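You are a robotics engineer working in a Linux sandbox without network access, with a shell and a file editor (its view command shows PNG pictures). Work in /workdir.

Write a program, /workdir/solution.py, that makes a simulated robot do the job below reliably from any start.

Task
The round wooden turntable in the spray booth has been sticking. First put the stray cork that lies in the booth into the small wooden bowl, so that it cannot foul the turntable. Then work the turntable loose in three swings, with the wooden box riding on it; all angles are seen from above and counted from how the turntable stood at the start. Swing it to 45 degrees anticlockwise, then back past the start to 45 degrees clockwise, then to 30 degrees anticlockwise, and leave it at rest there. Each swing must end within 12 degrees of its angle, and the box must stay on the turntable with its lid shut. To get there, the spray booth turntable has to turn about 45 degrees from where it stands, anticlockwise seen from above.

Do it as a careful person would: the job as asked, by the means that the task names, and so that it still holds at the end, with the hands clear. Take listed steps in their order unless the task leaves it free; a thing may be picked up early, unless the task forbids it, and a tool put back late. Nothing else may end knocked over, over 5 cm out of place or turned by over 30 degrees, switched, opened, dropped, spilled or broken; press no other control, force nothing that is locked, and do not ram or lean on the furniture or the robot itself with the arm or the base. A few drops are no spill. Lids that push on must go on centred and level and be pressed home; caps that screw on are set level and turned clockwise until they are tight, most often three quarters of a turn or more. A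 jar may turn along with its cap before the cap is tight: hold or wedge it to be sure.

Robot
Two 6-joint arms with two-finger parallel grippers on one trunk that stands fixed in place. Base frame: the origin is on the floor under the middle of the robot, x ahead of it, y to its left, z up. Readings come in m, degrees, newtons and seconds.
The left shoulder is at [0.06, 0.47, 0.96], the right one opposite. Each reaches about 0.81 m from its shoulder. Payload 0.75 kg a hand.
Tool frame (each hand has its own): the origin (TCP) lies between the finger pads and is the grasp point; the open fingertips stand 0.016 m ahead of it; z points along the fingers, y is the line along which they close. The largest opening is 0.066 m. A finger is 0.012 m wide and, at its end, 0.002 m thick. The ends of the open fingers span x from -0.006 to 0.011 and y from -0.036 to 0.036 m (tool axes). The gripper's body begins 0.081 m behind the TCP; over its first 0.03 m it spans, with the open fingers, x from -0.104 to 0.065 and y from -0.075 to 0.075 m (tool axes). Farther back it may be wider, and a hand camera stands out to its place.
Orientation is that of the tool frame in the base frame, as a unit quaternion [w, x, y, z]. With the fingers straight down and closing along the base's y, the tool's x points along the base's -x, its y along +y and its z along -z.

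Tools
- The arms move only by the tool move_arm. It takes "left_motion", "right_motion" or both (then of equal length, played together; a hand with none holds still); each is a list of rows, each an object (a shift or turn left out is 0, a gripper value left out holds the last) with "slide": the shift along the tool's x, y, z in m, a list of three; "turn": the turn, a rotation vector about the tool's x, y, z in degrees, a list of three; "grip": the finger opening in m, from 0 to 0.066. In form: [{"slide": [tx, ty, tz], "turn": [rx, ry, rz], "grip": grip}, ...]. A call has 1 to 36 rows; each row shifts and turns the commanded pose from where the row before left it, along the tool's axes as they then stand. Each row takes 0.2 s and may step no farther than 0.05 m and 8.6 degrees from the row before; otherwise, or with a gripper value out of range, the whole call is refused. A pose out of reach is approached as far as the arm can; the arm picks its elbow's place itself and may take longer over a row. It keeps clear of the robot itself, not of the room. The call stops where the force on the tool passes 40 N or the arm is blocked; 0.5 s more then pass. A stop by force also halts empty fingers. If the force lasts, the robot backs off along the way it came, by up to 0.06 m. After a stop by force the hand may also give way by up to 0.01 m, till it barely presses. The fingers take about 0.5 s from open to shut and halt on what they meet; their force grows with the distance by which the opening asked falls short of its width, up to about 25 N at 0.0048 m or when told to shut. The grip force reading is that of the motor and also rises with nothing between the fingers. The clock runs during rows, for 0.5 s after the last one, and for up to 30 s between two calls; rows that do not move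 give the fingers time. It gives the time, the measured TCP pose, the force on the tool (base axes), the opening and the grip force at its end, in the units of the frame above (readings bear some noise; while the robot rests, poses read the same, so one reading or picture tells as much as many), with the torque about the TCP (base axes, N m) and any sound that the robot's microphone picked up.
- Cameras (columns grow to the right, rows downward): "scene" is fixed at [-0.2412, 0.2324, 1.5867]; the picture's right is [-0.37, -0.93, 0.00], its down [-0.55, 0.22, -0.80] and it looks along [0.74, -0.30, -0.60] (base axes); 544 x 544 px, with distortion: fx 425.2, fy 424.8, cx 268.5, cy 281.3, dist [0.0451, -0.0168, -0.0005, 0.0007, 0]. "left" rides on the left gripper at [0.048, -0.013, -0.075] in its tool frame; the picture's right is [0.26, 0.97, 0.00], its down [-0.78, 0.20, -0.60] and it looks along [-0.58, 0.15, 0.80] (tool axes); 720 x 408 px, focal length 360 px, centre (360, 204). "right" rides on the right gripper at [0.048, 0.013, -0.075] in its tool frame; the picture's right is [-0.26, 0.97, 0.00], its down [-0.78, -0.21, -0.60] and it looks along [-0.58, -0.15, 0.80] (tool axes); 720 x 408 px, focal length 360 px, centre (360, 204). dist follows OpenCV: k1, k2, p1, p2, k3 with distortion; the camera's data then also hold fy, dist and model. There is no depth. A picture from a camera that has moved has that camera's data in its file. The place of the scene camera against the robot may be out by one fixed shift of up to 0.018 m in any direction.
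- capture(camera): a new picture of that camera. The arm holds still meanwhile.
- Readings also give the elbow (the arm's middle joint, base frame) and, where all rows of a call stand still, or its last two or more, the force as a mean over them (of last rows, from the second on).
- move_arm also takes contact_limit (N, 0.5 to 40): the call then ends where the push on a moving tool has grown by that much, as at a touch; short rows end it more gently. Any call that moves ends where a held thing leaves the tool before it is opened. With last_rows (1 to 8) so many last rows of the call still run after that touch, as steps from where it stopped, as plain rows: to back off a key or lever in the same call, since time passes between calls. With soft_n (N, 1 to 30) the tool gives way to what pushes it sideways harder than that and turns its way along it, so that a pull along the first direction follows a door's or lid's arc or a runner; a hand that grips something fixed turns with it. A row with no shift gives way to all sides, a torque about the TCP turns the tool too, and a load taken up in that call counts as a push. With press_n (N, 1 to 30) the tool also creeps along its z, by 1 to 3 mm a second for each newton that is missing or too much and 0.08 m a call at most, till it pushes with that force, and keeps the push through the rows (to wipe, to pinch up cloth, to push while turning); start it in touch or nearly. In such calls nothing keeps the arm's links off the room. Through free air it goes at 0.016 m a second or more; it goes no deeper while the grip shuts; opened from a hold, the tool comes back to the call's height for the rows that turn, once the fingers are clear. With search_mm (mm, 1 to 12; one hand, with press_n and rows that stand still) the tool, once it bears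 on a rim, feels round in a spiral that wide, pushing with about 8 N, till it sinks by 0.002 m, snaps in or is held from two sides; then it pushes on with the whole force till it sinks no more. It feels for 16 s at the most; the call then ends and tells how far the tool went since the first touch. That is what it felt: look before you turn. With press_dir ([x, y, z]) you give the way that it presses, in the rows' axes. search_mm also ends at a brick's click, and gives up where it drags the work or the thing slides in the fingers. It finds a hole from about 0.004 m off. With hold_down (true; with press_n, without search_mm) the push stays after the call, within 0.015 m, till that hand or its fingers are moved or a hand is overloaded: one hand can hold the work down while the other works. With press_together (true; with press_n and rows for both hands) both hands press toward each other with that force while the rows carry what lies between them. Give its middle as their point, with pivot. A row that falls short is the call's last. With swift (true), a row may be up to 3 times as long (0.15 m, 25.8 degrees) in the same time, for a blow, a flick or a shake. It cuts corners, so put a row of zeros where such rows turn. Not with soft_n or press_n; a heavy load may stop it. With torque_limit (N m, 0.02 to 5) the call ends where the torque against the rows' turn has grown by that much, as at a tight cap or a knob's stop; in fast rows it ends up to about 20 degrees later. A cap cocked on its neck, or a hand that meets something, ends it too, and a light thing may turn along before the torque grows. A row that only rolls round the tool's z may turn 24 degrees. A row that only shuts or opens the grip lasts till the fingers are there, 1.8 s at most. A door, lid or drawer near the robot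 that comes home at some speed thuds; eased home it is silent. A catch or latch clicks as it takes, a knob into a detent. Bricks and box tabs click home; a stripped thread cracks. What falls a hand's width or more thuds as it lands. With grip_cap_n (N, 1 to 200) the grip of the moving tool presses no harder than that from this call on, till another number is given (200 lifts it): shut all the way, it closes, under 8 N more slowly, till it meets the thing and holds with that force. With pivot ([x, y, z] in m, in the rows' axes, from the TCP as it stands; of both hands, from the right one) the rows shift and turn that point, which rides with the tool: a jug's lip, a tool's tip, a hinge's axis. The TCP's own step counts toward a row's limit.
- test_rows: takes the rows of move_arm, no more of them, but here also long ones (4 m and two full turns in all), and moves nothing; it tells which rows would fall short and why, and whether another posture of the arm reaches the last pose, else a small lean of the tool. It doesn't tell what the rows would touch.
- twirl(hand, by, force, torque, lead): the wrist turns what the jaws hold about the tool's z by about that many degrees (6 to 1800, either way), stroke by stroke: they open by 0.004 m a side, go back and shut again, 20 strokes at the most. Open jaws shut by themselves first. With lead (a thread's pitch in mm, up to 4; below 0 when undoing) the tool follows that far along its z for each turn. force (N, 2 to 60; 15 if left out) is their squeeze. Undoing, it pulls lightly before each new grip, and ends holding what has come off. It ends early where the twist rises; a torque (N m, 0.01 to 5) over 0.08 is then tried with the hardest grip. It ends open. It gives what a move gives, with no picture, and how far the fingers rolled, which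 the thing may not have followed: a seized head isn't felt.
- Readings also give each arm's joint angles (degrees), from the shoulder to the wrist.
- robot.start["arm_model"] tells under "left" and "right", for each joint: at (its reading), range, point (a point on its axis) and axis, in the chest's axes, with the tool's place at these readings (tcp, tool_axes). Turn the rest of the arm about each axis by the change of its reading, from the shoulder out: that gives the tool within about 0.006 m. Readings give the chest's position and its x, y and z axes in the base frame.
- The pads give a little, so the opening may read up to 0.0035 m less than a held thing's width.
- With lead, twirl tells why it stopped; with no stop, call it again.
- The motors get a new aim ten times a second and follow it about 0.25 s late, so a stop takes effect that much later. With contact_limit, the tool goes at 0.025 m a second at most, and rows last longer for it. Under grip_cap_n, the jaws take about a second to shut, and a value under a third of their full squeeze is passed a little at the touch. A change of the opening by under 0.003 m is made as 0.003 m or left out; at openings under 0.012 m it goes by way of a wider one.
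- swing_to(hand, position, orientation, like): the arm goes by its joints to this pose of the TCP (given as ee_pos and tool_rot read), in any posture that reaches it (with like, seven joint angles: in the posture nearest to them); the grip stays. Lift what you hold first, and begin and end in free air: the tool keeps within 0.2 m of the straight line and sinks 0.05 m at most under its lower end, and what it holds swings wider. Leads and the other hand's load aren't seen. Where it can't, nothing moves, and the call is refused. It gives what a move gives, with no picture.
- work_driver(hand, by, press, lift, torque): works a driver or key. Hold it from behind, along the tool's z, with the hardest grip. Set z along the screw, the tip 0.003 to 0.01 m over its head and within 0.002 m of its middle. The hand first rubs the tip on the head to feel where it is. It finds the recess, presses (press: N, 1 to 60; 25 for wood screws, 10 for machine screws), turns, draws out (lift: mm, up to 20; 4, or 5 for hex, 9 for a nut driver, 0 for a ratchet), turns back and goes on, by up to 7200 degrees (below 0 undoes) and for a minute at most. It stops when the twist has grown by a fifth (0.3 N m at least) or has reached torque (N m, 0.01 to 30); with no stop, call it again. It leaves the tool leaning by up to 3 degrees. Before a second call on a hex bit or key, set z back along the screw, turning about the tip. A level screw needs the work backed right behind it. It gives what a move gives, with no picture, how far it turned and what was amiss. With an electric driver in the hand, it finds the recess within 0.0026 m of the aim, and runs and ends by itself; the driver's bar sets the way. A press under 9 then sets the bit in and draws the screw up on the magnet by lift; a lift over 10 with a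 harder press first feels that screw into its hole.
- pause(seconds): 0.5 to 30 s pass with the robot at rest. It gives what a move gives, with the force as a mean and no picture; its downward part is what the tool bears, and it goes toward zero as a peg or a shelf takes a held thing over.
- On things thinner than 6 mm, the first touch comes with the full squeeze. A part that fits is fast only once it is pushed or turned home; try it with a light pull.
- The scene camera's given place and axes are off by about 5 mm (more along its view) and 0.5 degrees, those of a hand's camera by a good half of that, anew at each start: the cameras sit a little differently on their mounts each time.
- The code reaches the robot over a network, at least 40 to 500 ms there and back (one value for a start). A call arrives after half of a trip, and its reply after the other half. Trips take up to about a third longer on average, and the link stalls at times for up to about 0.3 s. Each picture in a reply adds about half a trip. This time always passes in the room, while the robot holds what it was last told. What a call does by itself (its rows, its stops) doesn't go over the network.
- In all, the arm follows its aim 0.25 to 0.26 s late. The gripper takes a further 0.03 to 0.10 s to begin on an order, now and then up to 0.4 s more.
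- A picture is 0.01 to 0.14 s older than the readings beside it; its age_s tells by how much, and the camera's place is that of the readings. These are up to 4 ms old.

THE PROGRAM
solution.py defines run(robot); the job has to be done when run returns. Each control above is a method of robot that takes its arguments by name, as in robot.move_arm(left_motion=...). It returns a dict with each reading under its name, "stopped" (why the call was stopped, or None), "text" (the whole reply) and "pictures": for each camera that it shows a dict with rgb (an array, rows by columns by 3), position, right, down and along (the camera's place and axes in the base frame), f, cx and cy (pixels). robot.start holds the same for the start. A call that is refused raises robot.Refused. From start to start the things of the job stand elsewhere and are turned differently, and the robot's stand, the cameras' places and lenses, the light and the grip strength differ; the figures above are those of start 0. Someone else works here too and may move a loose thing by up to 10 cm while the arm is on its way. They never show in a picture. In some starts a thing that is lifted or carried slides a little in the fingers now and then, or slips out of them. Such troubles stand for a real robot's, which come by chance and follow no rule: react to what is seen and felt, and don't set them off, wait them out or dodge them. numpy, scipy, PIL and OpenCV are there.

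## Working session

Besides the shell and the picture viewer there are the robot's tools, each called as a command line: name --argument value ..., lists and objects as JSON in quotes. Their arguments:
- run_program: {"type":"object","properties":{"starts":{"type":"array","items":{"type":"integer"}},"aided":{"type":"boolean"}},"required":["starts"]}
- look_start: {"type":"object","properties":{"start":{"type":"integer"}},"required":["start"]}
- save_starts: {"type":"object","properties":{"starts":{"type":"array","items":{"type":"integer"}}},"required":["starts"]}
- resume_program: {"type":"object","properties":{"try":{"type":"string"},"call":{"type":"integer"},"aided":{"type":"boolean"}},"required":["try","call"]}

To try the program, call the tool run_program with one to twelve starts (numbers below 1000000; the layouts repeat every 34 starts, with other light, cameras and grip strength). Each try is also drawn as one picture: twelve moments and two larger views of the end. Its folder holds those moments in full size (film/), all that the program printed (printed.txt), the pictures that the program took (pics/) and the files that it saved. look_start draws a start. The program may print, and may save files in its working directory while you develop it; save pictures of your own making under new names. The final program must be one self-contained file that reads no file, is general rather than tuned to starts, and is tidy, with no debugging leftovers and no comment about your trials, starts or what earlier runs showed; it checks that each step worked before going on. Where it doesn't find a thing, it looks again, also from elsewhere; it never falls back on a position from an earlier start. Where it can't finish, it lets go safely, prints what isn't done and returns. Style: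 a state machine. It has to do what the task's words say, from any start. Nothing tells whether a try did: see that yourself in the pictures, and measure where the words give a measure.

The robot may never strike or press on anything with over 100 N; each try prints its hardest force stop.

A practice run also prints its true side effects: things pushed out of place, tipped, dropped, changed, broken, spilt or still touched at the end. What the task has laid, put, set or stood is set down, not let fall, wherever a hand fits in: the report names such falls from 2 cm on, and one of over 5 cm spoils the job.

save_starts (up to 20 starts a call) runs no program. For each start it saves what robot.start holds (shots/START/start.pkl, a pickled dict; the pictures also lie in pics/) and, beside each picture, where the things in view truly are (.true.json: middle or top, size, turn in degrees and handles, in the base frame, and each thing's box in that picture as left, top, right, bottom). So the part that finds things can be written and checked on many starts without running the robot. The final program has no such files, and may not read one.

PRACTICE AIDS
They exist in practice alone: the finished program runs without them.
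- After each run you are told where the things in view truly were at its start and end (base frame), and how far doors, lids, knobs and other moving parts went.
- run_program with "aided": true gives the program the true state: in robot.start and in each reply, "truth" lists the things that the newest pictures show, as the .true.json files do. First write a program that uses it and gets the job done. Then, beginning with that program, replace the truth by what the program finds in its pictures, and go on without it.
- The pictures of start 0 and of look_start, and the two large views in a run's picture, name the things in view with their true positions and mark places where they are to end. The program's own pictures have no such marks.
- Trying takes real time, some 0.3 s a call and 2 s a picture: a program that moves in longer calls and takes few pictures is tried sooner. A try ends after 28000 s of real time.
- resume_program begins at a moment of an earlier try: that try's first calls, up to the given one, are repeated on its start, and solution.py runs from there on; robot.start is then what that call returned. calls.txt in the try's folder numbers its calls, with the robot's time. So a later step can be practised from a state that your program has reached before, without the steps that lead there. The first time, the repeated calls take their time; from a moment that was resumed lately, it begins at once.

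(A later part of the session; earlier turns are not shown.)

```bash
cd /workdir/dev && cat p3_job.py
```

```text
# ---------------------------------------------------------------- the job

SAFE_HEIGHT = 1.055  # the fingertips pass over the box
CARRY_HEIGHT = BOWL.height + 0.014  # of the held cork's lowest point
RELEASE_OPENING = 0.009  # more would put the flared fingers on the bowl's rim
PRESS_RADIUS, PRESS_LEAN, PRESS_FORCE = 0.132, 25, 8
TOUCH_HEIGHT = DISC_TOP + 0.019  # of the TCP, with the shut fingertips on the disc
# The gap between the fingers lies to the left of the way that the hand points.
LOOK_ROLL = -11
# Places to survey from: heading and distance from the shoulder, height, lean, roll.
SURVEY = [(-20, 0.29, 1.17, 0, 0), (-40, 0.29, 1.17, 0, 0), (-56, 0.29, 1.15, 0, 0), (0, 0.28, 1.15, 0, 5),
          (-30, 0.42, 1.17, 5, 0), (-38, 0.42, 1.13, 5, -22), (-8, 0.42, 1.15, 5, 15)]

# The held cork's points and middle in the tool frame, and the pose in which it was taken.
Hold = namedtuple("Hold", "points middle taken")


class Job:
    """The state machine. Each state is a method that gives the next one, or None at the end."""

    VISITS = 8  # to one state, within one step of the job

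    def __init__(self, robot):
        self.robot, self.arm, self.booth = robot, Arm(robot, "left"), Booth()
        self.visits = Counter()
        self.cork = None  # where it was last seen
        self.cork_heading = None  # the way of its axis, when it lies on its side
        self.hold = None
        self.released = False  # whether it was last let go within the bowl
        self.cork_done = False
        self.angle = 0.0  # of the turntable, when it was last measured
        self.arc = 0.0  # how far the fingertips have gone round on it since
        self.swings_left = list(SWINGS)
        self.faults = []

    def run(self):
        state = self.clear_the_way
        while state is not None:
            name = state.__name__
            self.visits[name] += 1
            try:
                state = state() if self.visits[name] <= self.VISITS else self.give_up(f"'{name}' kept failing")
            except (Stopped, self.robot.Refused) as why:
                print(f"'{name}' was stopped: {why}")
                state = self.after_stop(state)

    # ---- travelling and looking

    def holding(self):
        return self.hold is not None and 0.018 < self.arm.gap < 0.045

    def look(self):
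        picture = self.robot.capture(camera="left")["pictures"]["left"]
        return View(picture, HOLDING_FINGERS if self.holding() else OPEN_FINGERS)

    def open_hand(self):
        if self.arm.gap < OPEN - 0.003:
            self.arm.grip(OPEN)

    def rise(self):
        """Lift the hand straight out from among the things, then on till it is above them."""
        here = self.arm.pose
        if here.position[2] < SAFE_HEIGHT - 0.025:
            clear = self.arm.shifted(at_height(here.position, max(here.position[2], BOWL.height + 0.05)))
            above = at_height(here.position, SAFE_HEIGHT + 0.005)
            above -= 0.6 * max(apart(above, self.arm.shoulder) - 0.6, 0) * level(self.arm.heading(above))
            self.arm.move(clear, self.arm.shifted(above), step=0.03)

    def travel(self, goal, within=0.012):
        """Take the empty hand to a pose, over the top of whatever lies between."""
        here = self.arm.pose
        direct = self.booth.box is not None and min(
            self.booth.clearance(pose, self.arm.gap) for pose in subdivide([here, goal], 0.02)) > 0.03
        if not direct or (apart(here.position, goal.position) > 0.06 and here.position[2] < 0.97):
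            self.rise()
            if goal.position[2] < SAFE_HEIGHT:
                self.arm.move(self.arm.pose_at(at_height(goal.position, SAFE_HEIGHT), lean_of(goal)))
        self.arm.move(goal, step=0.03)
        self.arm.settle(goal, within)

    def look_at(self, place, back, height, lean):
        """A picture of a place from this far before it, in the gap between the fingers."""
        point = at_height(place - back * level(self.arm.heading(place)), height)
        pose = self.arm.pose_at(point, lean, veer=LOOK_ROLL)
        while self.booth.clearance(pose, OPEN) < 0.025 and point[2] < SAFE_HEIGHT + 0.03:
            point = point + 0.015 * UP
            pose = self.arm.pose_at(point, lean, veer=LOOK_ROLL)
        self.travel(pose, 0.02)
        self.open_hand()
        return self.look()

    def survey(self, heading):
        """Pictures of the booth from one place after another, beginning near this heading."""
        for way, distance, height, lean, roll in sorted(SURVEY, key=lambda s: (s[1] > 0.3, abs(s[0] - heading))):
            point = at_height(self.arm.shoulder + distance * level(way), height)
            self.travel(self.arm.pose_at(point, lean, roll=LOOK_ROLL + roll), 0.03)
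            self.open_hand()
            yield self.look()
        yield View(self.robot.capture(camera="scene")["pictures"]["scene"])

    def hide_known(self, view, shape, place):
        """Blank out a known thing where it shows in this picture."""
        doubt = 0.01 + 0.08 * apart(place, view.origin)
        seen = find(view, shape, place, doubt, least_visible=0.2)
        points = shape.points if shape.load is None else np.vstack([shape.points, shape.load])
        view.hide_body(points + (seen.place if seen else place), 3)

    def find_on_floor(self, view, shape, near, within, least_visible):
        margin = shape.radius - 0.03

        def allowed(places):
            return self.booth.inside(places, margin) & (apart(places, self.booth.disc) > DISC_RADIUS + margin)

        self.hide_known(view, DISC, self.booth.disc)
        if shape is not BOWL:
            self.hide_known(view, BOWL, self.booth.bowl)
        return find(view, shape, near, within, allowed, least_visible)

    def ranged(self, place, height):
        """A seen place brought to its known height; its distance from the hand is the sure part."""
        hand = self.arm.pose.position
        reach = np.sqrt(max(np.sum((place - hand) ** 2) - (height - hand[2]) ** 2, 1e-6))
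        return at_height(hand + reach * level(bearing(place - hand)), height)

    def see_bowl(self, guess, back=0.12, height=1.01):
        """Look at the bowl from near by and note its place.
        Tells whether the cork shows in it; gives None if the bowl is not there."""
        for _ in range(3):
            view = self.look_at(guess, back, height, 15)
            seen = self.find_on_floor(view, BOWL, guess, 0.12, 0.35)
            if seen is None:
                return None
            place = self.ranged(seen.place, BOWL.height)
            moved, guess = apart(place, guess), place
            if moved < 0.03 and seen.visible > 0.6:
                break
        self.booth.bowl = guess
        return bool(cork_match_in_bowl(view, seen.place) > 0.45)

    def see_cork(self, guess):
        """Look at the cork from near by and note how it lies. Tells whether it is there."""
        for _ in range(3):
            view = self.look_at(guess, 0.09, 0.99, 15)
            if not self.note_cork(view, guess):
                return False
            moved, guess = apart(self.cork, guess), self.cork
            if moved < 0.03:
                break
        return True

    def note_cork(self, view, near):
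        seen = self.find_on_floor(view, CORK, near, 0.11, 0.5)
        if seen is not None:
            self.cork, self.cork_heading = cork_attitude(view, seen.place)
        return seen is not None

    def see_box(self):
        """The box's place and yaw, from the same spot each time if it shows from there; or None."""
        for back, height in ((0.30, 1.19), (0.26, 1.15), (0.34, 1.17)):
            view = self.look_at(self.booth.disc, back, height, 5)
            seen = find(view, DISC, self.booth.disc, 0.06, least_visible=0.3)
            if seen is None:
                continue
            place = view.straighten(seen.place, DISC_TOP)
            box = find_box(view, place, 0.021)
            if box is None or box.match < 0.65:
                box = find_box(view, place, 0.105)
            if box is not None:
                return box._replace(place=box.place - place + self.booth.disc)
        return None

    # ---- states: getting ready

    def clear_the_way(self):
        """Draw the idle right hand out of the booth's mouth."""
        right = Arm(self.robot, "right")
        right.play([{}])
        here = right.pose.position
        if here[1] > -0.28:
            back, aside = np.array([0.17, here[1] - 0.03, 1.15]), np.array([0.17, -0.3, 1.15])
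            right.move(right.pose_at(back, 0, roll=-30), right.pose_at(aside, 0))
        return self.find_disc

    def find_disc(self):
        for view in self.survey(-20):
            seen = find(view, DISC, self.arm.shoulder + 0.63 * level(-18), 0.25, least_visible=0.35)
            if seen is not None:
                self.booth.disc = view.grounded(seen.place, DISC_TOP)
                return self.centre_disc
        return self.give_up("the turntable was not found")

    def centre_disc(self):
        """Pin the axis down by its distance from the hand at two places near the rim."""
        hands, places = [], []
        for side in (-35, 35):
            self.travel(self.arm.pose_at(self.rim_point(side, 0.2, SAFE_HEIGHT), 10, roll=LOOK_ROLL + side))
            self.open_hand()
            seen = find(self.look(), DISC, self.booth.disc, 0.07, least_visible=0.2)
            if seen is None:
                return self.find_disc
            hands.append(self.arm.pose.position)
            places.append(self.ranged(seen.place, DISC_TOP))
        centre = np.mean(places, axis=0)
        ways = np.array([level(bearing(centre - hand)) for hand in hands])
        misses = [apart(place, hand) - apart(centre, hand) for place, hand in zip(places, hands)]
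        self.booth.disc = centre + np.linalg.solve(ways.T @ ways + 0.15 * np.eye(3), ways.T @ misses)
        return self.note_box

    def note_box(self):
        """See where the box stands; the turntable's angle is counted from its first yaw."""
        if not self.update_angle():
            return self.find_disc
        return self.swing if self.cork_done else self.find_bowl

    # ---- states: the cork

    def find_bowl(self):
        self.booth.bowl = None
        for view in self.survey(-42):
            seen = self.find_on_floor(view, BOWL, self.booth.disc, 0.5, 0.5)
            filled = None if seen is None else self.see_bowl(view.grounded(seen.place, BOWL.height))
            if filled is not None:
                return self.cork_is_in if filled and self.visits["find_cork"] else self.find_cork
        return self.give_up("the bowl was not found")

    def find_cork(self):
        for view in self.survey(-38 if self.cork is None else self.arm.heading(self.cork)):
            seen = self.find_on_floor(view, CORK, self.booth.disc, 0.5, 0.55)
            if seen is not None and self.see_cork(at_height(seen.place, CORK.height)):
                return self.take_cork
        if self.released:
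            print("The cork does not show clearly in the bowl, but it was let go there and lies nowhere else.")
            return self.cork_is_in
        return self.find_bowl if self.visits["find_cork"] < 4 else self.give_up("the cork was not found")

    def grasp_pose(self, lean, veer, roll):
        """The pose that has the cork's upper half between the fingertips."""
        rotation = self.arm.leaning(self.cork, lean, veer, roll)
        height = np.clip(self.cork[2], CORK.height - 0.003, CORK.height + 0.005)
        above = 0.003 if self.cork_heading is None else 0.001
        return Pose(at_height(self.cork, height + above) - 0.008 * rotation[:, 2], rotation)

    def plan_grasp(self):
        """The lean, veer and roll that keep clearest, with the lean near that over the bowl."""
        wanted = min(lean_of(self.arm.pose_at(self.booth.bowl, 20)), 38)

        def cost(attitude):
            lean, veer, roll = attitude
            pose = self.grasp_pose(*attitude)
            spare, bend = self.arm.posture(pose)
            room = min(self.booth.clearance(Pose(pose.position - d * pose.rotation[:, 2], pose.rotation), OPEN)
                       for d in (0, 0.025, 0.05))
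            askew = 0
            if self.cork_heading is not None:
                askew = abs(wrap(bearing(pose.rotation[:, 1]) - self.cork_heading, 90))
            return (3000 * max(0.018 - room, 0) + 8000 * max(0.006 - floor_clearance(pose, OPEN), 0)
                    + 8000 * max(LEAST_SPARE - spare, 0) + 300 * max(EASY_SPARE - spare, 0) + 2 * max(25 - bend, 0)
                    + 0.3 * abs(lean - wanted) + 0.2 * abs(veer) + 0.2 * abs(roll) + 0.5 * askew)

        return min(grid(np.arange(6, 61, 4), span(15, 15), span(60, 15)), key=cost)

    def take_cork(self):
        """Close in on the cork, looking again at each stage, and grip it."""
        self.released = False
        attitude = self.plan_grasp()
        if self.arm.posture(self.grasp_pose(*attitude))[0] < 0.003:
            return self.give_up("the cork lies out of reach")
        for stand_off in ((-0.025, 0, 0.075), (-0.005, 0, 0.04)):
            grasp, guess = self.grasp_pose(*attitude), self.cork
            stage = Pose(grasp.position - grasp.rotation @ stand_off, grasp.rotation)
            if apart(self.arm.pose.position, stage.position) > 0.1:
                self.travel(stage)
            self.arm.settle(stage, 0.006)
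            if not self.note_cork(self.look(), guess) or apart(self.cork, guess) > 0.025:
                return self.refind_cork
        if not self.arm.settle(self.grasp_pose(*attitude), 0.004, step=0.012):
            return self.refind_cork
        self.arm.grip(0)
        pose = self.arm.pose
        self.hold = Hold(cork_shape(self.cork_heading).points @ pose.rotation,
                         pose.rotation.T @ (self.cork - pose.position) * (1, 0, 1), pose)
        if not self.holding():
            self.hold = None
            self.open_hand()
            return self.refind_cork
        return self.carry_cork

    def refind_cork(self):
        """The cork is not where it was: look about there first."""
        return self.take_cork if self.see_cork(self.cork) else self.find_cork

    def cork_bottom(self, rotation):
        """How far the held cork reaches down from the TCP."""
        return -((self.hold.points + self.hold.middle) @ rotation.T)[:, 2].min()

    def carrying_pose(self, point, lean):
        pose = self.arm.pose_at(at_height(point, CARRY_HEIGHT + 0.025), lean)
        return Pose(at_height(point, CARRY_HEIGHT + self.cork_bottom(pose.rotation)), pose.rotation)

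    def carry_to(self, point, lean):
        """Carry the cork to a point, round the turntable. Tells whether it is still held."""
        here = self.arm.pose
        lifted = at_height(here.position, CARRY_HEIGHT + self.cork_bottom(here.rotation))
        self.arm.settle(self.arm.shifted(lifted), 0.007)
        if self.holding():
            poses = [self.carrying_pose(p, lean) for p in self.booth.way_round(lifted, point)]
            self.arm.move(*poses, step=0.025)
            self.arm.settle(poses[-1], 0.01)
        return self.holding()

    def see_bowl_holding(self):
        """Note how the cork now sits in the fingers, and see the bowl past it.
        Gives how far the bowl is from where it was thought to be, or None."""
        view, pose = self.look(), self.arm.pose
        shape = CORK._replace(points=self.hold.points @ pose.rotation.T)
        place = pose.position + pose.rotation @ self.hold.middle
        fitted = fit_outline(view, shape, place, 0.006, 0.01)
        if np.linalg.norm(fitted - place) < 0.012:
            place = fitted
            self.hold = self.hold._replace(middle=pose.rotation.T @ (place - pose.position))
        view.hide_body(shape.points + place, 10)
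        seen = self.find_on_floor(view, BOWL, self.booth.bowl, 0.12, 0.2)
        if seen is None:
            return None
        moved = apart(seen.place, self.booth.bowl)
        self.booth.bowl = at_height(seen.place, np.clip(seen.place[2], BOWL.height - 0.004, BOWL.height + 0.006))
        return moved

    def carry_cork(self):
        """Bring the cork up to the bowl and see where the bowl is now."""
        way = self.arm.heading(self.booth.bowl)
        for back in (0.07, 0.04, 0.12):
            if not self.carry_to(self.booth.bowl - back * level(way), lean_of(self.hold.taken)):
                return self.lost_cork
            moved = self.see_bowl_holding()
            if moved is not None:
                return self.set_down_cork if moved < 0.025 else self.carry_cork
        self.put_back_cork()
        return self.find_bowl

    def plan_release(self):
        """The pose that holds the cork lowest over the bowl's bottom with the fingers clear of it."""
        bowl, gap = self.booth.bowl, self.arm.gap + RELEASE_OPENING
        fingers, options = finger_points(gap), []
        for lean, ahead in grid(np.arange(15, 71, 2.5), span(0.012, 0.004)):
            rotation = self.arm.leaning(bowl, lean)
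            spot = bowl + ahead * level(self.arm.heading(bowl)) - rotation @ self.hold.middle
            lowest = bowl[2] - BOWL_HEIGHT + BOWL_BASE + self.cork_bottom(rotation)
            for drop in np.arange(0.002, 0.03, 0.002):
                pose = Pose(at_height(spot, lowest + drop), rotation)
                if bowl_distance(fingers @ rotation.T + pose.position, bowl).min() > 0.004:
                    break
            room = min(self.booth.clearance(pose, self.arm.gap), floor_clearance(pose, gap))
            cost = (1000 * drop + 300 * abs(ahead) + 0.3 * abs(lean - lean_of(self.hold.taken))
                    + 2000 * max(LEAST_SPARE - self.arm.posture(pose)[0], 0) + 5000 * max(0.004 - room, 0))
            options.append((cost, pose))
        return min(options, key=lambda option: option[0])[1]

    def set_down_cork(self):
        """Lower the cork into the bowl, let go and lift the fingers straight out."""
        release = self.plan_release()
        if self.arm.posture(release)[0] < 0.003:
            return self.give_up("the bowl stands out of reach")
        self.arm.settle(self.carrying_pose(release.position, lean_of(release)), 0.007)
        if not self.holding():
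            return self.lost_cork
        moved = self.see_bowl_holding()
        if moved is not None and moved > 0.025:
            return self.carry_cork
        release = self.plan_release()
        self.arm.settle(Pose(release.position + 0.014 * UP, release.rotation), 0.005, step=0.012)
        arrived = self.arm.settle(release, 0.005, step=0.008)
        if not self.holding():
            return self.lost_cork
        if not arrived:
            return self.carry_cork
        self.cork, self.released = self.booth.bowl, True
        self.let_go()
        return self.check_cork

    def let_go(self):
        self.arm.grip(self.arm.gap + RELEASE_OPENING)
        self.hold = None
        self.arm.move(self.arm.shifted(self.arm.pose.position + 0.04 * UP), step=0.012)

    def put_back_cork(self):
        """Set the cork down where it was taken from."""
        taken = self.hold.taken
        if self.carry_to(taken.position, lean_of(taken)):
            self.arm.settle(taken, 0.005, step=0.012)
        self.let_go()

    def lost_cork(self):
        print("The cork has left the fingers; looking for it.")
        self.hold, self.cork = None, self.arm.pose.position
        self.rise()
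        self.open_hand()
        return self.check_cork

    def check_cork(self):
        """See whether the cork lies in the bowl, from a second place if need be."""
        for back, height in ((0.12, 1.01), (0.08, 1.0)):
            filled = self.see_bowl(self.booth.bowl, back, height)
            if filled is None:
                return self.find_bowl
            if filled:
                return self.cork_is_in
        return self.find_cork

    def cork_is_in(self):
        self.cork_done = True
        self.visits.clear()
        return self.note_box

    # ---- states: the turntable

    def rim_point(self, degrees, radius, height):
        """A point over the turntable, this far round it from the side that faces the shoulder."""
        way = self.arm.heading(self.booth.disc) + 180 + degrees
        return at_height(self.booth.disc + radius * level(way), height)

    def pressing_pose(self, degrees, height):
        return self.arm.pose_at(self.rim_point(degrees, PRESS_RADIUS, height), PRESS_LEAN)

    def rim_angle(self):
        """How far round the turntable the hand is."""
        return wrap(bearing(self.arm.pose.position - self.booth.disc) - self.arm.heading(self.booth.disc) - 180, 360)

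    def box_after(self, degrees):
        """The box's place once the disc has turned this far."""
        return self.booth.disc + turn("z", degrees) @ (self.booth.box.place - self.booth.disc)

    def plan_stroke(self, wanted):
        """Where round the disc to begin a stroke: about its near side, and clear of the box."""
        def cost(middle):
            room = min(box_distance(hand_points(self.pressing_pose(middle + (part - 0.5) * wanted, TOUCH_HEIGHT), 0),
                                    self.box_after(part * wanted)).min() for part in (0, 0.5, 1))
            return abs(middle) + 5000 * max(0.005 - room, 0)

        return min(span(45, 15), key=cost) - wanted / 2

    def drag_to(self, degrees):
        """Take the disc along with the pressing fingertips, till they are this far round."""
        start, height = self.rim_angle(), self.arm.pose.position[2]
        angles = np.linspace(start, degrees, int(abs(degrees - start) / 5) + 2)[1:]
        try:
            self.arm.press_along(PRESS_FORCE, [self.pressing_pose(angle, height) for angle in angles])
        finally:
            self.arc += self.rim_angle() - start

    def swing(self):
        """Press the shut fingertips on the disc and take it round towards the next angle."""
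        wanted = float(np.clip(self.swings_left[0] - self.angle, -100, 100))
        self.arm.grip(0)
        self.travel(self.pressing_pose(self.plan_stroke(wanted), TOUCH_HEIGHT + 0.018), 0.006)
        self.arm.press_along(PRESS_FORCE, still_rows=12)
        if abs(self.arm.pose.position[2] - TOUCH_HEIGHT) > 0.01:
            print("The fingertips did not land on the disc; looking at it again.")
            return self.centre_disc
        end = self.rim_angle() + wanted
        if abs(wanted) > 25:
            self.drag_to(end - np.sign(wanted) * 12)
        self.drag_to(end)
        return self.measure_swing

    def update_angle(self):
        """Reckon the disc's angle from the box's yaw and the fingertips' arc. Tells if the box shows."""
        box = self.see_box()
        if box is None:
            return False
        slip = wrap(box.yaw - (self.booth.box or box).yaw - self.arc, 180)
        if self.booth.box is not None and apart(box.place, self.box_after(self.arc + slip)) > 0.03:
            slip = 0.0  # the box was moved, so its yaw tells nothing
        elif abs(slip) < 7:
            slip /= 2  # the two agree within their errors
        self.angle += self.arc + slip
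        self.arc, self.booth.box = 0.0, box
        return True

    def measure_swing(self):
        """Go on with this swing if it is short, else with the next."""
        if not self.update_angle():
            return self.give_up("the box no longer shows on the turntable")
        goal = self.swings_left[0]
        short = (goal - self.angle) * np.sign(goal)
        if short > 5:
            return self.swing
        print(f"The swing to {goal:.0f} degrees ended at {self.angle:.0f}.")
        if short < -SWING_LIMIT:
            self.faults.append(f"the swing to {goal:.0f} degrees went too far")
            if len(self.swings_left) == 1:
                return self.swing
        self.swings_left.pop(0)
        self.visits.clear()
        return self.swing if self.swings_left else self.finish

    # ---- states: trouble and the end

    def after_stop(self, state):
        """The state to go on with when a move has ended early."""
        if state == self.swing:
            return self.measure_swing if self.arc else self.swing
        if self.hold is not None:
            return self.carry_cork if self.holding() else self.lost_cork
        if state == self.take_cork:
            return self.refind_cork
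        return self.check_cork if state == self.set_down_cork else state

    def give_up(self, why):
        self.faults.append(why)
        self.visits.clear()
        return self.finish

    def finish(self):
        """Let go of the cork if it is held, lift the hand clear and report."""
        for step in (self.put_back_cork, self.rise) if self.holding() else (self.rise,):
            try:
                step()
            except (Stopped, self.robot.Refused) as why:
                self.faults.append(f"the hand could not be brought clear ({why})")
        if not self.cork_done:
            self.faults.append("the cork is not in the bowl")
        self.faults += [f"the swing to {goal:.0f} degrees was not made" for goal in self.swings_left]
        if self.faults:
            print("Not done: " + "; ".join(self.faults) + ".")
        else:
            print("Done: the cork is in the bowl and the turntable has made its three swings.")


def run(robot):
    Job(robot).run()
```

```bash
cd /workdir/dev && cat devtail.py util.py ed.py; ls; ls ../runs
```

```text
_run = run
def run(robot):
    import pickle, io, contextlib, traceback, time
    log = [('start', robot.start)]; truth = {}; out = io.StringIO()
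    class Spy:
        start, Refused = robot.start, robot.Refused
        def __getattr__(s, name):
            def call(**k):
                r = getattr(robot, name)(**k)
                st = [f.name for f in traceback.extract_stack() if f.name not in ('call','run','g','move','<module>','play','_run_code','_run_module_as_main')]
                tag = ('cap ' if name == 'capture' else 'move ') + '/'.join(st)
                log.append((tag, {**r, 'args': k}))
                if name == 'capture':
                    for t in r.get('truth', []): truth[t['name']] = t
                    g = lambda n, k: truth.get(n, {}).get(k)
                    print(len(log)-1, tag, '| cork', g('bottle cork', 'centre'), g('bottle cork', 'tilt'), 'bowl', g('nut bowl', 'centre'), 'tt', g('spray booth turntable', 'now'))
                else:
                    print(len(log)-1, tag, r['left_ee_pos'], 'F', r['left_contact_force'], r['left_finger_gap'], r['stopped'] or '', 't', r['clock'])
                return r
            return call
    _move = Arm.move
    def move(self, *goals, **k):
        a = self.pose.position
        try: _move(self, *goals, **k)
        finally: print('#   err', (1000*(self.pose.position-goals[-1].position)).round(1), 'of', round(1000*np.linalg.norm(a-goals[-1].position)), 'lean %.0f spare %.3f' % (lean_of(self.pose), self.posture(self.pose)[0]))
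    Arm.move = move
    def spy(cls, name, show):
        f = getattr(cls, name)
        def g(self, *a, **k):
            r = f(self, *a, **k); print('#', name, show(self, r)); return r
        g.__name__ = name; setattr(cls, name, g)
    spy(Job, 'note_cork', lambda s, r: (r, s.cork, s.cork_heading))
    spy(Job, 'plan_grasp', lambda s, r: (r, round(s.booth.clearance(s.grasp_pose(*r), OPEN), 3), round(floor_clearance(s.grasp_pose(*r), OPEN), 3)))
    spy(Job, 'see_bowl', lambda s, r: (r, s.booth.bowl))
    spy(Job, 'see_bowl_holding', lambda s, r: (r, s.booth.bowl, s.hold.middle))
    spy(Job, 'plan_release', lambda s, r: (r.position, round(lean_of(r)), 'drop', round(r.position[2]-s.cork_bottom(r.rotation)-(s.booth.bowl[2]-0.03), 3)))
    spy(Job, 'see_box', lambda s, r: (r, 'arc', s.arc, 'disc', s.booth.disc))
    np.set_printoptions(precision=4, suppress=True, legacy='1.25')
    try:
        with contextlib.redirect_stdout(out):
            _run(Spy())
    finally:
        open('trace.txt', 'w').write(out.getvalue())
        pickle.dump(log, open('log.pkl', 'wb'))
        print('\n'.join(l[:150] for l in out.getvalue().splitlines() if not l[:1].isdigit() and not l.startswith('#')))
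import pickle,json,numpy as np,cv2
def load(i):
    s=pickle.load(open(f'/workdir/shots/{i}/start.pkl','rb'))
    T={}
    for c in ['scene','left','right']:
        for t in json.load(open(f'/workdir/shots/{i}/pics/000_{c}.true.json'))['things']: T.setdefault(t['name'],t)
    return s,T
def KD(p):
    K=np.array([[p['f'],0,p['cx']],[0,p.get('fy',p['f']),p['cy']],[0,0,1.]])
    return K,np.array(p.get('dist',np.zeros(5)),float)
def Rc(p): return np.array([p['right'],p['down'],p['along']],float)
def proj(p,X):
    K,D=KD(p); Xc=(np.atleast_2d(X)-p['position'])@Rc(p).T
    return cv2.projectPoints(Xc,np.zeros(3),np.zeros(3),K,D)[0][:,0]
def back(p,uv,z):
    K,D=KD(p); n=cv2.undistortPoints(np.array(uv,float).reshape(-1,1,2),K,D)[:,0]
    d=np.c_[n,np.ones(len(n))]@Rc(p)
    return p['position']+d*((z-p['position'][2])/d[:,2])[:,None]
def ortho(p,z,x0,x1,y0,y1,res=0.001):
    xs=np.arange(x1,x0,-res); ys=np.arange(y1,y0,-res)
    X,Y=np.meshgrid(xs,ys,indexing='ij')
    uv=proj(p,np.c_[X.ravel(),Y.ravel(),np.full(X.size,z)]).reshape(*X.shape,2).astype(np.float32)
    return cv2.remap(p['rgb'],uv[...,0],uv[...,1],cv2.INTER_LINEAR)
def circle(c,r,z,n=72):
    a=np.linspace(0,2*np.pi,n,endpoint=False); return np.c_[c[0]+r*np.cos(a),c[1]+r*np.sin(a),np.full(n,z)]
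def drawpts(im,p,X,col,closed=True):
    X=np.asarray(X,float)
    ok=((X-p['position'])@p['along'])>0.02
    if ok.sum()<2: return
    uv=proj(p,X[ok]); 
    if np.abs(uv).max()>1e4: return
    cv2.polylines(im,[(uv*16).astype(np.int32)],closed,col,1,cv2.LINE_AA,4)
def overlay(p,T):
    im=p['rgb'].copy()
    if 'spray booth turntable' in T:
        c=T['spray booth turntable']['pivot']; drawpts(im,p,circle(c,0.16,0.918),(0,255,0))
        drawpts(im,p,[[c[0]-0.3,c[1]+y,0.872] for y in np.linspace(-.385,.385,10)],(0,255,0),False)
    if 'nut bowl' in T: drawpts(im,p,circle(T['nut bowl']['centre'],0.057,0.909),(0,255,255))
    if 'bottle cork' in T: drawpts(im,p,circle(T['bottle cork']['centre'],0.016,0.872),(255,0,255))
    return im
def montage(ims,cols,path,scale=1.0):
    h=max(i.shape[0] for i in ims); w=max(i.shape[1] for i in ims)
    rows=(len(ims)+cols-1)//cols
    W=np.zeros((h*rows,w*cols,3),np.uint8)
    for k,i in enumerate(ims): W[h*(k//cols):h*(k//cols)+i.shape[0],w*(k%cols):w*(k%cols)+i.shape[1]]=i
    if scale!=1: W=cv2.resize(W,None,fx=scale,fy=scale,interpolation=cv2.INTER_AREA)
    cv2.imwrite(path,W[...,::-1])
def crop_fit(v,rgb,pts,place,size=400,pad=1.35,im=None):
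    px,_,_=v.outline(pts,np.array(place)[None],64); px=px[0]
    c=(px.max(0)+px.min(0))/2; h=(px.max(0)-px.min(0)).max()/2*pad; k=size/(2*h)
    M=np.array([[k,0,size/2-k*c[0]],[0,k,size/2-k*c[1]]])
    im=cv2.warpAffine((255*(rgb/255.)**0.7).astype(np.uint8),M,(size,size),flags=cv2.INTER_CUBIC)
    for q in px:
        cv2.circle(im,tuple(((q*k+M[:,2])*16).astype(int).tolist()),20,(0,255,0) if v.shows(q) else (255,0,0),-1,cv2.LINE_AA,4)
    return im
def pics(run):
    L=pickle.load(open(f'/workdir/runs/{run}/log.pkl','rb')); T={}; out=[]; last={}
    for t,r in L:
        last={**last,**r}
        for x in r.get('truth',[]): T[x['name']]=x
        for c,p in r.get('pictures',{}).items():
            if c!='right': out.append((t,c,p,dict(T),last))
    return out
def edit(path,*pairs):
    s=open(path).read()
    for a,b in pairs:
        assert s.count(a)==1,(a,s.count(a))
        s=s.replace(a,b)
    open(path,'w').write(s)
a.py
base.py
build.sh
c1.py
cal.pkl
devtail.py
e1.py
e2.py
e3.py
ed.py
f1.py
kin.py
m1.py
m2.py
m3.py
m4.py
m5.py
p1_vision.py
p2_arm.py
p2_arm.v1
p3_job.py
p3_job.v1
sol.py
t1.py
util.py
v1.py
v1b.py
v2.py
v3.py
v4.py
v5.py
v6.py
003_start16
004_start0
004_start2
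005_start18
005_start21
005_start3
006_start18
006_start21
006_start3
007_start0
007_start2
008_start11
008_start14
008_start19
008_start5
009_start1
009_start11
009_start3
009_start4
009_start6
009_start7
009_start8
009_start9
```

```bash
cd /workdir/dev && for f in m2.py m3.py m4.py m5.py v2.py; do echo "=== $f"; cat $f; done
```

```text
=== m2.py
import sys,glob,time; from util import *; from sol import *
np.set_printoptions(precision=1,suppress=True,linewidth=200)
def pose(last):
    w,x,y,z=last['left_tool_rot']; return Pose(np.array(last['left_ee_pos']),Rotation.from_quat([x,y,z,w]).as_matrix())
out={}
for run in sorted(glob.glob('/workdir/runs/*/log.pkl')):
    run=run.split('/')[-2]
    if run<sys.argv[1]: continue
    P=[x for x in pics(run) if x[1]=='left' and x[0]!='start']; m=Mount(); h=[]
    for t,c,p,T,last in P[:4]:
        t0=time.time(); m.learn(View(p),pose(last)); h.append(1000*(m.nominal+m.SHIFTS[m.scores.argmax()]-(0.048,-0.013,-0.075)))
    print(run,*h,round(time.time()-t0,2))
    for t,c,p,T,last in P: p['position']=m.camera_place(pose(last))
    out[run]=[(t,p,T,pose(last)) for t,c,p,T,last in P]
pickle.dump(out,open('cal.pkl','wb'))
=== m3.py
import sys,glob,time; from util import *; from sol import *
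from scipy.optimize import minimize
np.set_printoptions(precision=1,suppress=True,linewidth=200)
D=pickle.load(open('cal.pkl','rb'))
def ranged(hand,place,height):
    reach=np.sqrt(np.sum((place-hand)**2)-(height-hand[2])**2); return at_height(hand+reach*level(bearing(place-hand)),height)
res={}
for run,P in D.items():
    T=P[-1][2]; d=at_height(T['spray booth turntable']['pivot'],DISC_TOP); o=[]
    for t,p,T,po in P[1:4]:
        v=View(p,OPEN_FINGERS); s=find(v,DISC,d,0.06,least_visible=0.2); r=ranged(po.position,s.place,DISC_TOP)
        o.append(f"{1000*(s.place-d)} rng {1000*(apart(r,po.position)-apart(d,po.position)):.1f} brg {wrap(bearing(r-po.position)-bearing(d-po.position),360):.1f}")
    print(run.ljust(12),*[x.ljust(42) for x in o])
=== m4.py
import sys,glob,time; from util import *; from sol import *
from scipy.optimize import minimize
np.set_printoptions(precision=1,suppress=True,linewidth=200)
D=pickle.load(open('cal.pkl','rb'))
def refine(v,b,mode):
    best=None
    for blur in (1.6,1.0):
        sl=v.slopes(blur)
        def f(z):
            E=box_edges(v,b.place,b.yaw+z[0])
            if mode in('lid','lid6'): E=E[(E[...,2]>DISC_TOP+0.05).all(1)]
            if mode in('six','lid6'):
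                c=b.place+0.06*UP; E=(E-c)@Rotation.from_rotvec([z[4],z[5],0],degrees=True).as_matrix().T+c
            return -edge_match(v,sl,E,z[None,1:4]*0.001,0.02)[0]+2e-4*z[3]**2+1e-3*(z[4]**2+z[5]**2)
        z0=np.zeros(6) if best is None else best
        best=minimize(f,z0,method='Nelder-Mead',options={'initial_simplex':np.vstack([z0,z0+2*np.eye(6)]),'xatol':0.1,'fatol':1e-4,'maxfev':500}).x
    return b.yaw+best[0]
allr=[]
for run,P in D.items():
    T=P[-1][2]; d=at_height(T['spray booth turntable']['pivot'],DISC_TOP); o=[]
    for t,p,T,po in P:
        if 'see_box' not in t: continue
        v=View(p,OPEN_FINGERS); s=find(v,DISC,d,0.06,least_visible=0.3); pl=v.straighten(s.place,DISC_TOP); b=find_box(v,pl,0.021); tr=T['spray booth turntable']['now']
        o.append([b.yaw-tr]+[refine(v,b,m)-tr for m in ('all','lid','six','lid6')])
    o=np.array(o)
    if len(o)>3: print(run,*o.T); allr.append(o[1:]-o[0])
a=np.vstack(allr); print('rms',np.sqrt((a**2).mean(0)),'max',np.abs(a).max(0))
=== m5.py
import sys,glob,time; from util import *; from sol import *
np.set_printoptions(precision=1,suppress=True,linewidth=200)
D=pickle.load(open('cal.pkl','rb'))
def ranged(hand,place,height):
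    reach=np.sqrt(np.sum((place-hand)**2)-(height-hand[2])**2); return at_height(hand+reach*level(bearing(place-hand)),height)
for name,sh,doubt in (('now',DISC,None),('tight',DISC,0.002),('half',DISC._replace(points=lathe([(0.16,0),(0.16,-0.009)],48)),0.02),('top',DISC._replace(points=lathe([(0.16,0)],48)),0.02),('r158',DISC._replace(points=lathe([(0.159,0),(0.159,-0.018)],48)),0.02)):
  E=[]
  for run,P in D.items():
    T=P[-1][2]; d=at_height(T['spray booth turntable']['pivot'],DISC_TOP); o=[]
    for t,p,T,po in P[1:4]:
        v=View(p,OPEN_FINGERS); s=find(v,DISC,d,0.06,least_visible=0.2).place
        if doubt: s=fit_outline(v,sh,s if doubt>0.01 else at_height(s,DISC_TOP),0.008,doubt)
        r=ranged(po.position,s,DISC_TOP); o.append(1000*(apart(r,po.position)-apart(d,po.position)))
    E.append(o)
  print(name,np.mean(E,0),np.std(E,0))
for run,P in D.items():
    o=[]
    for t,p,T,po in P:
        if not ('take_cork/look' in t or 'see_cork' in t): continue
        d=at_height(T['spray booth turntable']['pivot'],DISC_TOP); ck=np.array(T['bottle cork']['centre'])
        v=View(p,OPEN_FINGERS); s=find(v,CORK,ck,0.05,least_visible=0.5); sd=find(v,DISC,d,0.03,least_visible=0.15)
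        if s is None or apart(ck,d)>0.26: continue
        c=fit_outline(v,CORK,at_height(s.place,CORK.height),0.005,0.0013+0.025*apart(s.place,po.position))
        if sd is None: o.append('none'); continue
        dl=fit_outline(v,DISC,at_height(sd.place,DISC_TOP+c[2]-CORK.height),0.008,0.001)
        o.append(f"{1000*(apart(c,sd.place)-apart(ck,d)):.1f}/{1000*(apart(c,dl)-apart(ck,d)):.1f} {1000*(c-ck)}")
    if o: print(run,round(apart(ck,d),3),*o[:3],sep=' | ')
=== v2.py
import sys; from util import *; from sol import *
ims=[]
for run in sys.argv[2:]:
  for t,c,p,T,last in pics(run):
    if sys.argv[1] not in t: continue
    im=(255*(p['rgb']/255.)**0.7).astype(np.uint8)
    ims.append(im)
montage(ims,3,'/workdir/pics/a.png',0.85)
```

```bash
cd /workdir/runs && cat 009_start9/trace.txt | cut -c1-200 | head -120
```

```text
1 move clear_the_way [0.3595, 0.2844, 1.0961] F [-3.6, 1.7, -3.0] 0.066  t 0.9
2 move clear_the_way [0.3596, 0.2843, 1.0963] F [-2.5, 1.5, -2.4] 0.066  t 4.3
#   err [-2.2 -4.3  5.6] of 282 lean 2 spare 0.167
3 move find_disc/survey/travel [0.3299, 0.3728, 1.1743] F [0.0, -0.4, -7.0] 0.066  t 6.3
#   err [-2.6  2.1  4.3] of 117 lean 1 spare 0.104
4 cap find_disc/survey/look | cork [0.501, 0.12, 0.887] 0 bowl [0.598, -0.016, 0.891] tt 0.0
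5 move centre_disc/travel [0.5304, 0.4057, 1.049] F [-14.8, 1.5, -5.1] 0.066  t 9.6
#   err [ 0.9 -1.7 -6. ] of 235 lean 10 spare 0.080
6 cap centre_disc/look | cork [0.501, 0.12, 0.887] 0 bowl [0.598, -0.016, 0.891] tt 0.0
7 move centre_disc/travel [0.4443, 0.1933, 1.054] F [-13.7, 10.4, -8.2] 0.066  t 12.9
#   err [-0.8 -0.8 -1. ] of 228 lean 9 spare 0.078
8 cap centre_disc/look | cork [0.501, 0.12, 0.887] 0 bowl [0.598, -0.016, 0.891] tt 0.0
9 move note_box/update_angle/see_box/look_at/travel [0.3636, 0.3489, 1.1935] F [0.5, -0.8, -6.8] 0.066  t 16.2
#   err [-1.9  3.   3.5] of 219 lean 6 spare 0.076
10 cap note_box/update_angle/see_box/look_at/look | cork [0.501, 0.12, 0.887] 0 bowl [0.598, -0.016, 0.891] tt 0.0
# see_box (BoxSighting(place=array([0.6415, 0.2421, 0.918 ]), yaw=1.0, match=0.8264672470999316), 'arc', 0.0, 'disc', array([0.6435, 0.2331, 0.918 ]))
11 move find_bowl/survey/travel [0.2808, 0.2845, 1.1685] F [9.0, -7.3, 8.6] 0.066  t 18.7
#   err [-1.4  1.  -1.5] of 107 lean 0 spare 0.105
12 cap find_bowl/survey/look | cork [0.501, 0.12, 0.887] 0 bowl [0.598, -0.016, 0.891] tt 0.0
13 move find_bowl/see_bowl/look_at/travel [0.5035, 0.0597, 1.0018] F [-17.8, 14.0, -5.7] 0.066  t 22.9
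#   err [-1.5 -3.8 -8.2] of 352 lean 23 spare 0.033
14 cap find_bowl/see_bowl/look_at/look | cork [0.501, 0.12, 0.887] 0 bowl [0.598, -0.016, 0.891] tt 0.0
# see_bowl (False, array([ 0.6024, -0.015 ,  0.909 ]))
15 move find_cork/survey/travel [0.2807, 0.2877, 1.1742] F [6.5, -6.8, 4.9] 0.066  t 26.9
#   err [-1.5  4.2  4.2] of 357 lean 1 spare 0.104
16 cap find_cork/survey/look | cork [0.501, 0.12, 0.887] 0 bowl [0.598, -0.016, 0.891] tt 0.0
17 move find_cork/see_cork/look_at/travel [0.408, 0.1891, 0.9848] F [0.6, -0.9, 5.2] 0.066  t 30.4
#   err [ 0.5  0.2 -5.2] of 244 lean 14 spare 0.151
18 cap find_cork/see_cork/look_at/look | cork [0.501, 0.12, 0.887] 0 bowl [0.598, -0.016, 0.891] tt 0.0
# note_cork (True, array([0.4943, 0.1301, 0.8817]), None)
# plan_grasp (array([6, 0, 0]), -0.009, 0.006)
19 move take_cork/settle [0.4675, 0.1483, 0.9681] F [-14.5, 12.3, -3.8] 0.066  t 33.1
#   err [-0.4 -2.5  1.2] of 73 lean 6 spare 0.067
20 cap take_cork/look | cork [0.501, 0.12, 0.887] 0 bowl [0.598, -0.016, 0.891] tt 0.0
# note_cork (True, array([0.4941, 0.1285, 0.8857]), None)
21 move take_cork/settle [0.4881, 0.1347, 0.9366] F [-15.5, 12.4, -1.9] 0.066  t 35.1
#   err [1.8 0.  0.7] of 40 lean 6 spare 0.056
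22 cap take_cork/look | cork [0.501, 0.12, 0.887] 0 bowl [0.598, -0.016, 0.891] tt 0.0
# note_cork (True, array([0.4961, 0.1284, 0.8867]), None)
23 move take_cork/settle [0.4966, 0.1256, 0.931] F [-11.3, 4.8, 21.7] 0.0655  t 37.6
#   err [ 1.2 -3.3 33.3] of 40 lean 9 spare 0.055
24 move take_cork/settle [0.4985, 0.1235, 0.9309] F [-0.4, -2.9, 34.0] 0.0655 stopped in row 4 (left hand): the force on the tool passed its limit at 41 N (the readings are from after the stop); the c
#   err [ 3.1 -5.4 33.2] of 34 lean 10 spare 0.055
'take_cork' was stopped: stopped in row 4 (left hand): the force on the tool passed its limit at 41 N (the readings are from after the stop); the commanded pose is now the measured one
25 move refind_cork/see_cork/look_at/travel/rise [0.4971, 0.1248, 0.9314] F [15.9, -13.0, 11.6] 0.066 stopped in row 4 (left hand): the force on the tool passed its limit at 44 N (the readings are fro
#   err [  -1.4    1.3 -128.6] of 129 lean 8 spare 0.049
'refind_cork' was stopped: stopped in row 4 (left hand): the force on the tool passed its limit at 44 N (the readings are from after the stop); the commanded pose is now the measured one
26 move refind_cork/see_cork/look_at/travel/rise [0.4972, 0.1242, 0.9321] F [-2.3, 2.2, -4.6] 0.066 stopped in row 4 (left hand): the force on the tool passed its limit at 45 N (the readings are from 
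#   err [   0.1   -0.6 -127.9] of 129 lean 7 spare 0.046
'refind_cork' was stopped: stopped in row 4 (left hand): the force on the tool passed its limit at 45 N (the readings are from after the stop); the commanded pose is now the measured one
27 move refind_cork/see_cork/look_at/travel/rise [0.4985, 0.1232, 0.9324] F [16.6, -13.8, 8.9] 0.0658 stopped in row 3 (left hand): the force on the tool passed its limit at 46 N (the readings are fro
#   err [   1.3   -1.  -127.6] of 128 lean 6 spare 0.041
'refind_cork' was stopped: stopped in row 3 (left hand): the force on the tool passed its limit at 46 N (the readings are from after the stop); the commanded pose is now the measured one
28 move refind_cork/see_cork/look_at/travel/rise [0.5004, 0.1218, 0.9333] F [17.0, -13.2, 8.2] 0.0658 stopped in row 4 (left hand): the force on the tool passed its limit at 49 N (the readings are fro
#   err [   1.9   -1.4 -126.7] of 128 lean 6 spare 0.037
'refind_cork' was stopped: stopped in row 4 (left hand): the force on the tool passed its limit at 49 N (the readings are from after the stop); the commanded pose is now the measured one
29 move refind_cork/see_cork/look_at/travel/rise [0.4996, 0.122, 0.935] F [9.3, -7.8, 4.1] 0.0658 stopped in row 4 (left hand): the force on the tool passed its limit at 44 N (the readings are from af
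#   err [  -0.8    0.2 -125. ] of 127 lean 5 spare 0.034
'refind_cork' was stopped: stopped in row 4 (left hand): the force on the tool passed its limit at 44 N (the readings are from after the stop); the commanded pose is now the measured one
30 move refind_cork/see_cork/look_at/travel/rise [0.5015, 0.1229, 1.0553] F [-0.3, -0.7, -6.7] 0.066  t 48.8
#   err [ 1.9  0.9 -4.7] of 125 lean 16 spare 0.023
31 move refind_cork/see_cork/look_at/travel [0.4243, 0.1829, 1.0587] F [12.6, -9.2, 5.4] 0.066  t 50.5
#   err [-0.9 -1.   3.7] of 98 lean 16 spare 0.104
32 move refind_cork/see_cork/look_at/travel [0.4239, 0.1865, 0.9879] F [1.5, -1.5, 5.0] 0.066  t 52.1
#   err [-1.3  2.6 -2.1] of 69 lean 15 spare 0.139
33 cap refind_cork/see_cork/look_at/look | cork [0.501, 0.12, 0.887] 0 bowl [0.598, -0.016, 0.891] tt 7.8
# note_cork (True, array([0.4946, 0.1289, 0.8817]), None)
# plan_grasp (array([6, 0, 0]), -0.009, 0.006)
34 move take_cork/settle [0.4681, 0.1483, 0.9675] F [-14.2, 11.6, -4.4] 0.066  t 54.9
#   err [-0.1 -1.3  0.6] of 61 lean 6 spare 0.066
35 cap take_cork/look | cork [0.501, 0.12, 0.887] 0 bowl [0.598, -0.016, 0.891] tt 7.8
# note_cork (True, array([0.494 , 0.1283, 0.8861]), None)
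36 move take_cork/settle [0.4876, 0.1341, 0.9355] F [-15.3, 10.8, -1.9] 0.066  t 56.9
#   err [ 1.5 -0.4 -0.8] of 39 lean 6 spare 0.055
37 cap take_cork/look | cork [0.501, 0.12, 0.887] 0 bowl [0.598, -0.016, 0.891] tt 7.8
# note_cork (True, array([0.4959, 0.1283, 0.8868]), None)
38 move take_cork/settle [0.4905, 0.1209, 0.914] F [-4.8, 1.6, 8.3] 0.0651  t 59.5
#   err [-4.8 -7.9 16.2] of 39 lean 8 spare 0.056
39 move take_cork/settle [0.4922, 0.1189, 0.9123] F [-11.8, -1.6, 21.9] 0.0645  t 60.9
#   err [-3.1 -9.9 14.5] of 19 lean 8 spare 0.056
40 move take_cork/settle [0.4913, 0.1201, 0.9122] F [-13.8, -5.9, 30.1] 0.064  t 62.4
#   err [-4.  -8.7 14.4] of 18 lean 8 spare 0.056
41 move take_cork/settle [0.4901, 0.1196, 0.9125] F [-11.0, 8.4, -4.1] 0.0658 stopped in row 3 (left hand): the force on the tool passed its limit at 41 N (the readings are from after the stop); the c
#   err [-5.2 -9.2 14.7] of 17 lean 8 spare 0.056
'take_cork' was stopped: stopped in row 3 (left hand): the force on the tool passed its limit at 41 N (the readings are from after the stop); the commanded pose is now the measured one
42 move refind_cork/see_cork/look_at/travel/rise [0.4929, 0.1204, 1.0536] F [-11.9, 10.1, -9.6] 0.066  t 66.3
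#   err [ 2.8  0.8 -6.4] of 147 lean 13 spare 0.018
43 move refind_cork/see_cork/look_at/travel [0.423, 0.1844, 1.0602] F [11.9, -10.6, 5.2] 0.066  t 68.0
#   err [-2.1  0.6  5.2] of 93 lean 16 spare 0.104
44 move refind_cork/see_cork/look_at/travel [0.425, 0.1849, 0.9886] F [1.6, -1.4, 5.6] 0.066  t 69.6
#   err [-0.1  1.1 -1.4] of 70 lean 15 spare 0.137
45 cap refind_cork/see_cork/look_at/look | cork [0.501, 0.12, 0.887] 0 bowl [0.598, -0.016, 0.891] tt 13.9
# note_cork (True, array([0.494 , 0.1291, 0.8818]), None)
# plan_grasp (array([6, 0, 0]), -0.009, 0.006)
46 move take_cork/settle [0.4667, 0.1485, 0.9671] F [-13.5, 11.2, -4.3] 0.066  t 72.0
#   err [-1.  -1.3  0.2] of 59 lean 6 spare 0.068
47 cap take_cork/look | cork [0.501, 0.12, 0.887] 0 bowl [0.598, -0.016, 0.891] tt 13.9
# note_cork (True, array([0.4944, 0.1284, 0.8857]), None)
48 move take_cork/settle [0.4877, 0.1339, 0.9366] F [-14.8, 12.5, -2.0] 0.066  t 74.0
#   err [ 1.2 -0.7  0.7] of 39 lean 6 spare 0.055
49 cap take_cork/look | cork [0.501, 0.12, 0.887] 0 bowl [0.598, -0.016, 0.891] tt 13.9
# note_cork (True, array([0.4959, 0.1285, 0.8869]), None)
50 move take_cork/settle [0.4909, 0.1316, 0.931] F [-1.0, -0.4, -2.0] 0.0658 stopped in row 5 (left hand): the force on the tool passed its limit at 43 N (the readings are from after the stop); the co
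#   err [-4.3  2.6 33.1] of 40 lean 7 spare 0.055
'take_cork' was stopped: stopped in row 5 (left hand): the force on the tool passed its limit at 43 N (the readings are from after the stop); the commanded pose is now the measured one
51 move refind_cork/see_cork/look_at/travel/rise [0.4929, 0.1292, 0.9312] F [17.3, -13.4, 1.1] 0.066 stopped in row 3 (left hand): the force on the tool passed its limit at 47 N (the readings are from
#   err [   2.    -2.4 -128.8] of 129 lean 7 spare 0.052
'refind_cork' was stopped: stopped in row 3 (left hand): the force on the tool passed its limit at 47 N (the readings are from after the stop); the commanded pose is now the measured one
52 move finish/rise [0.4947, 0.1271, 0.9316] F [4.6, -0.6, -6.6] 0.066 stopped in row 4 (left hand): the force on the tool passed its limit at 46 N (the readings are from after the stop); the commande
#   err [   1.8   -2.1 -128.4] of 129 lean 6 spare 0.048
Not done: 'refind_cork' kept failing; the hand could not be brought clear (stopped in row 4 (left hand): the force on the tool passed its limit at 46 N (the readings are from after the stop); the comm
```

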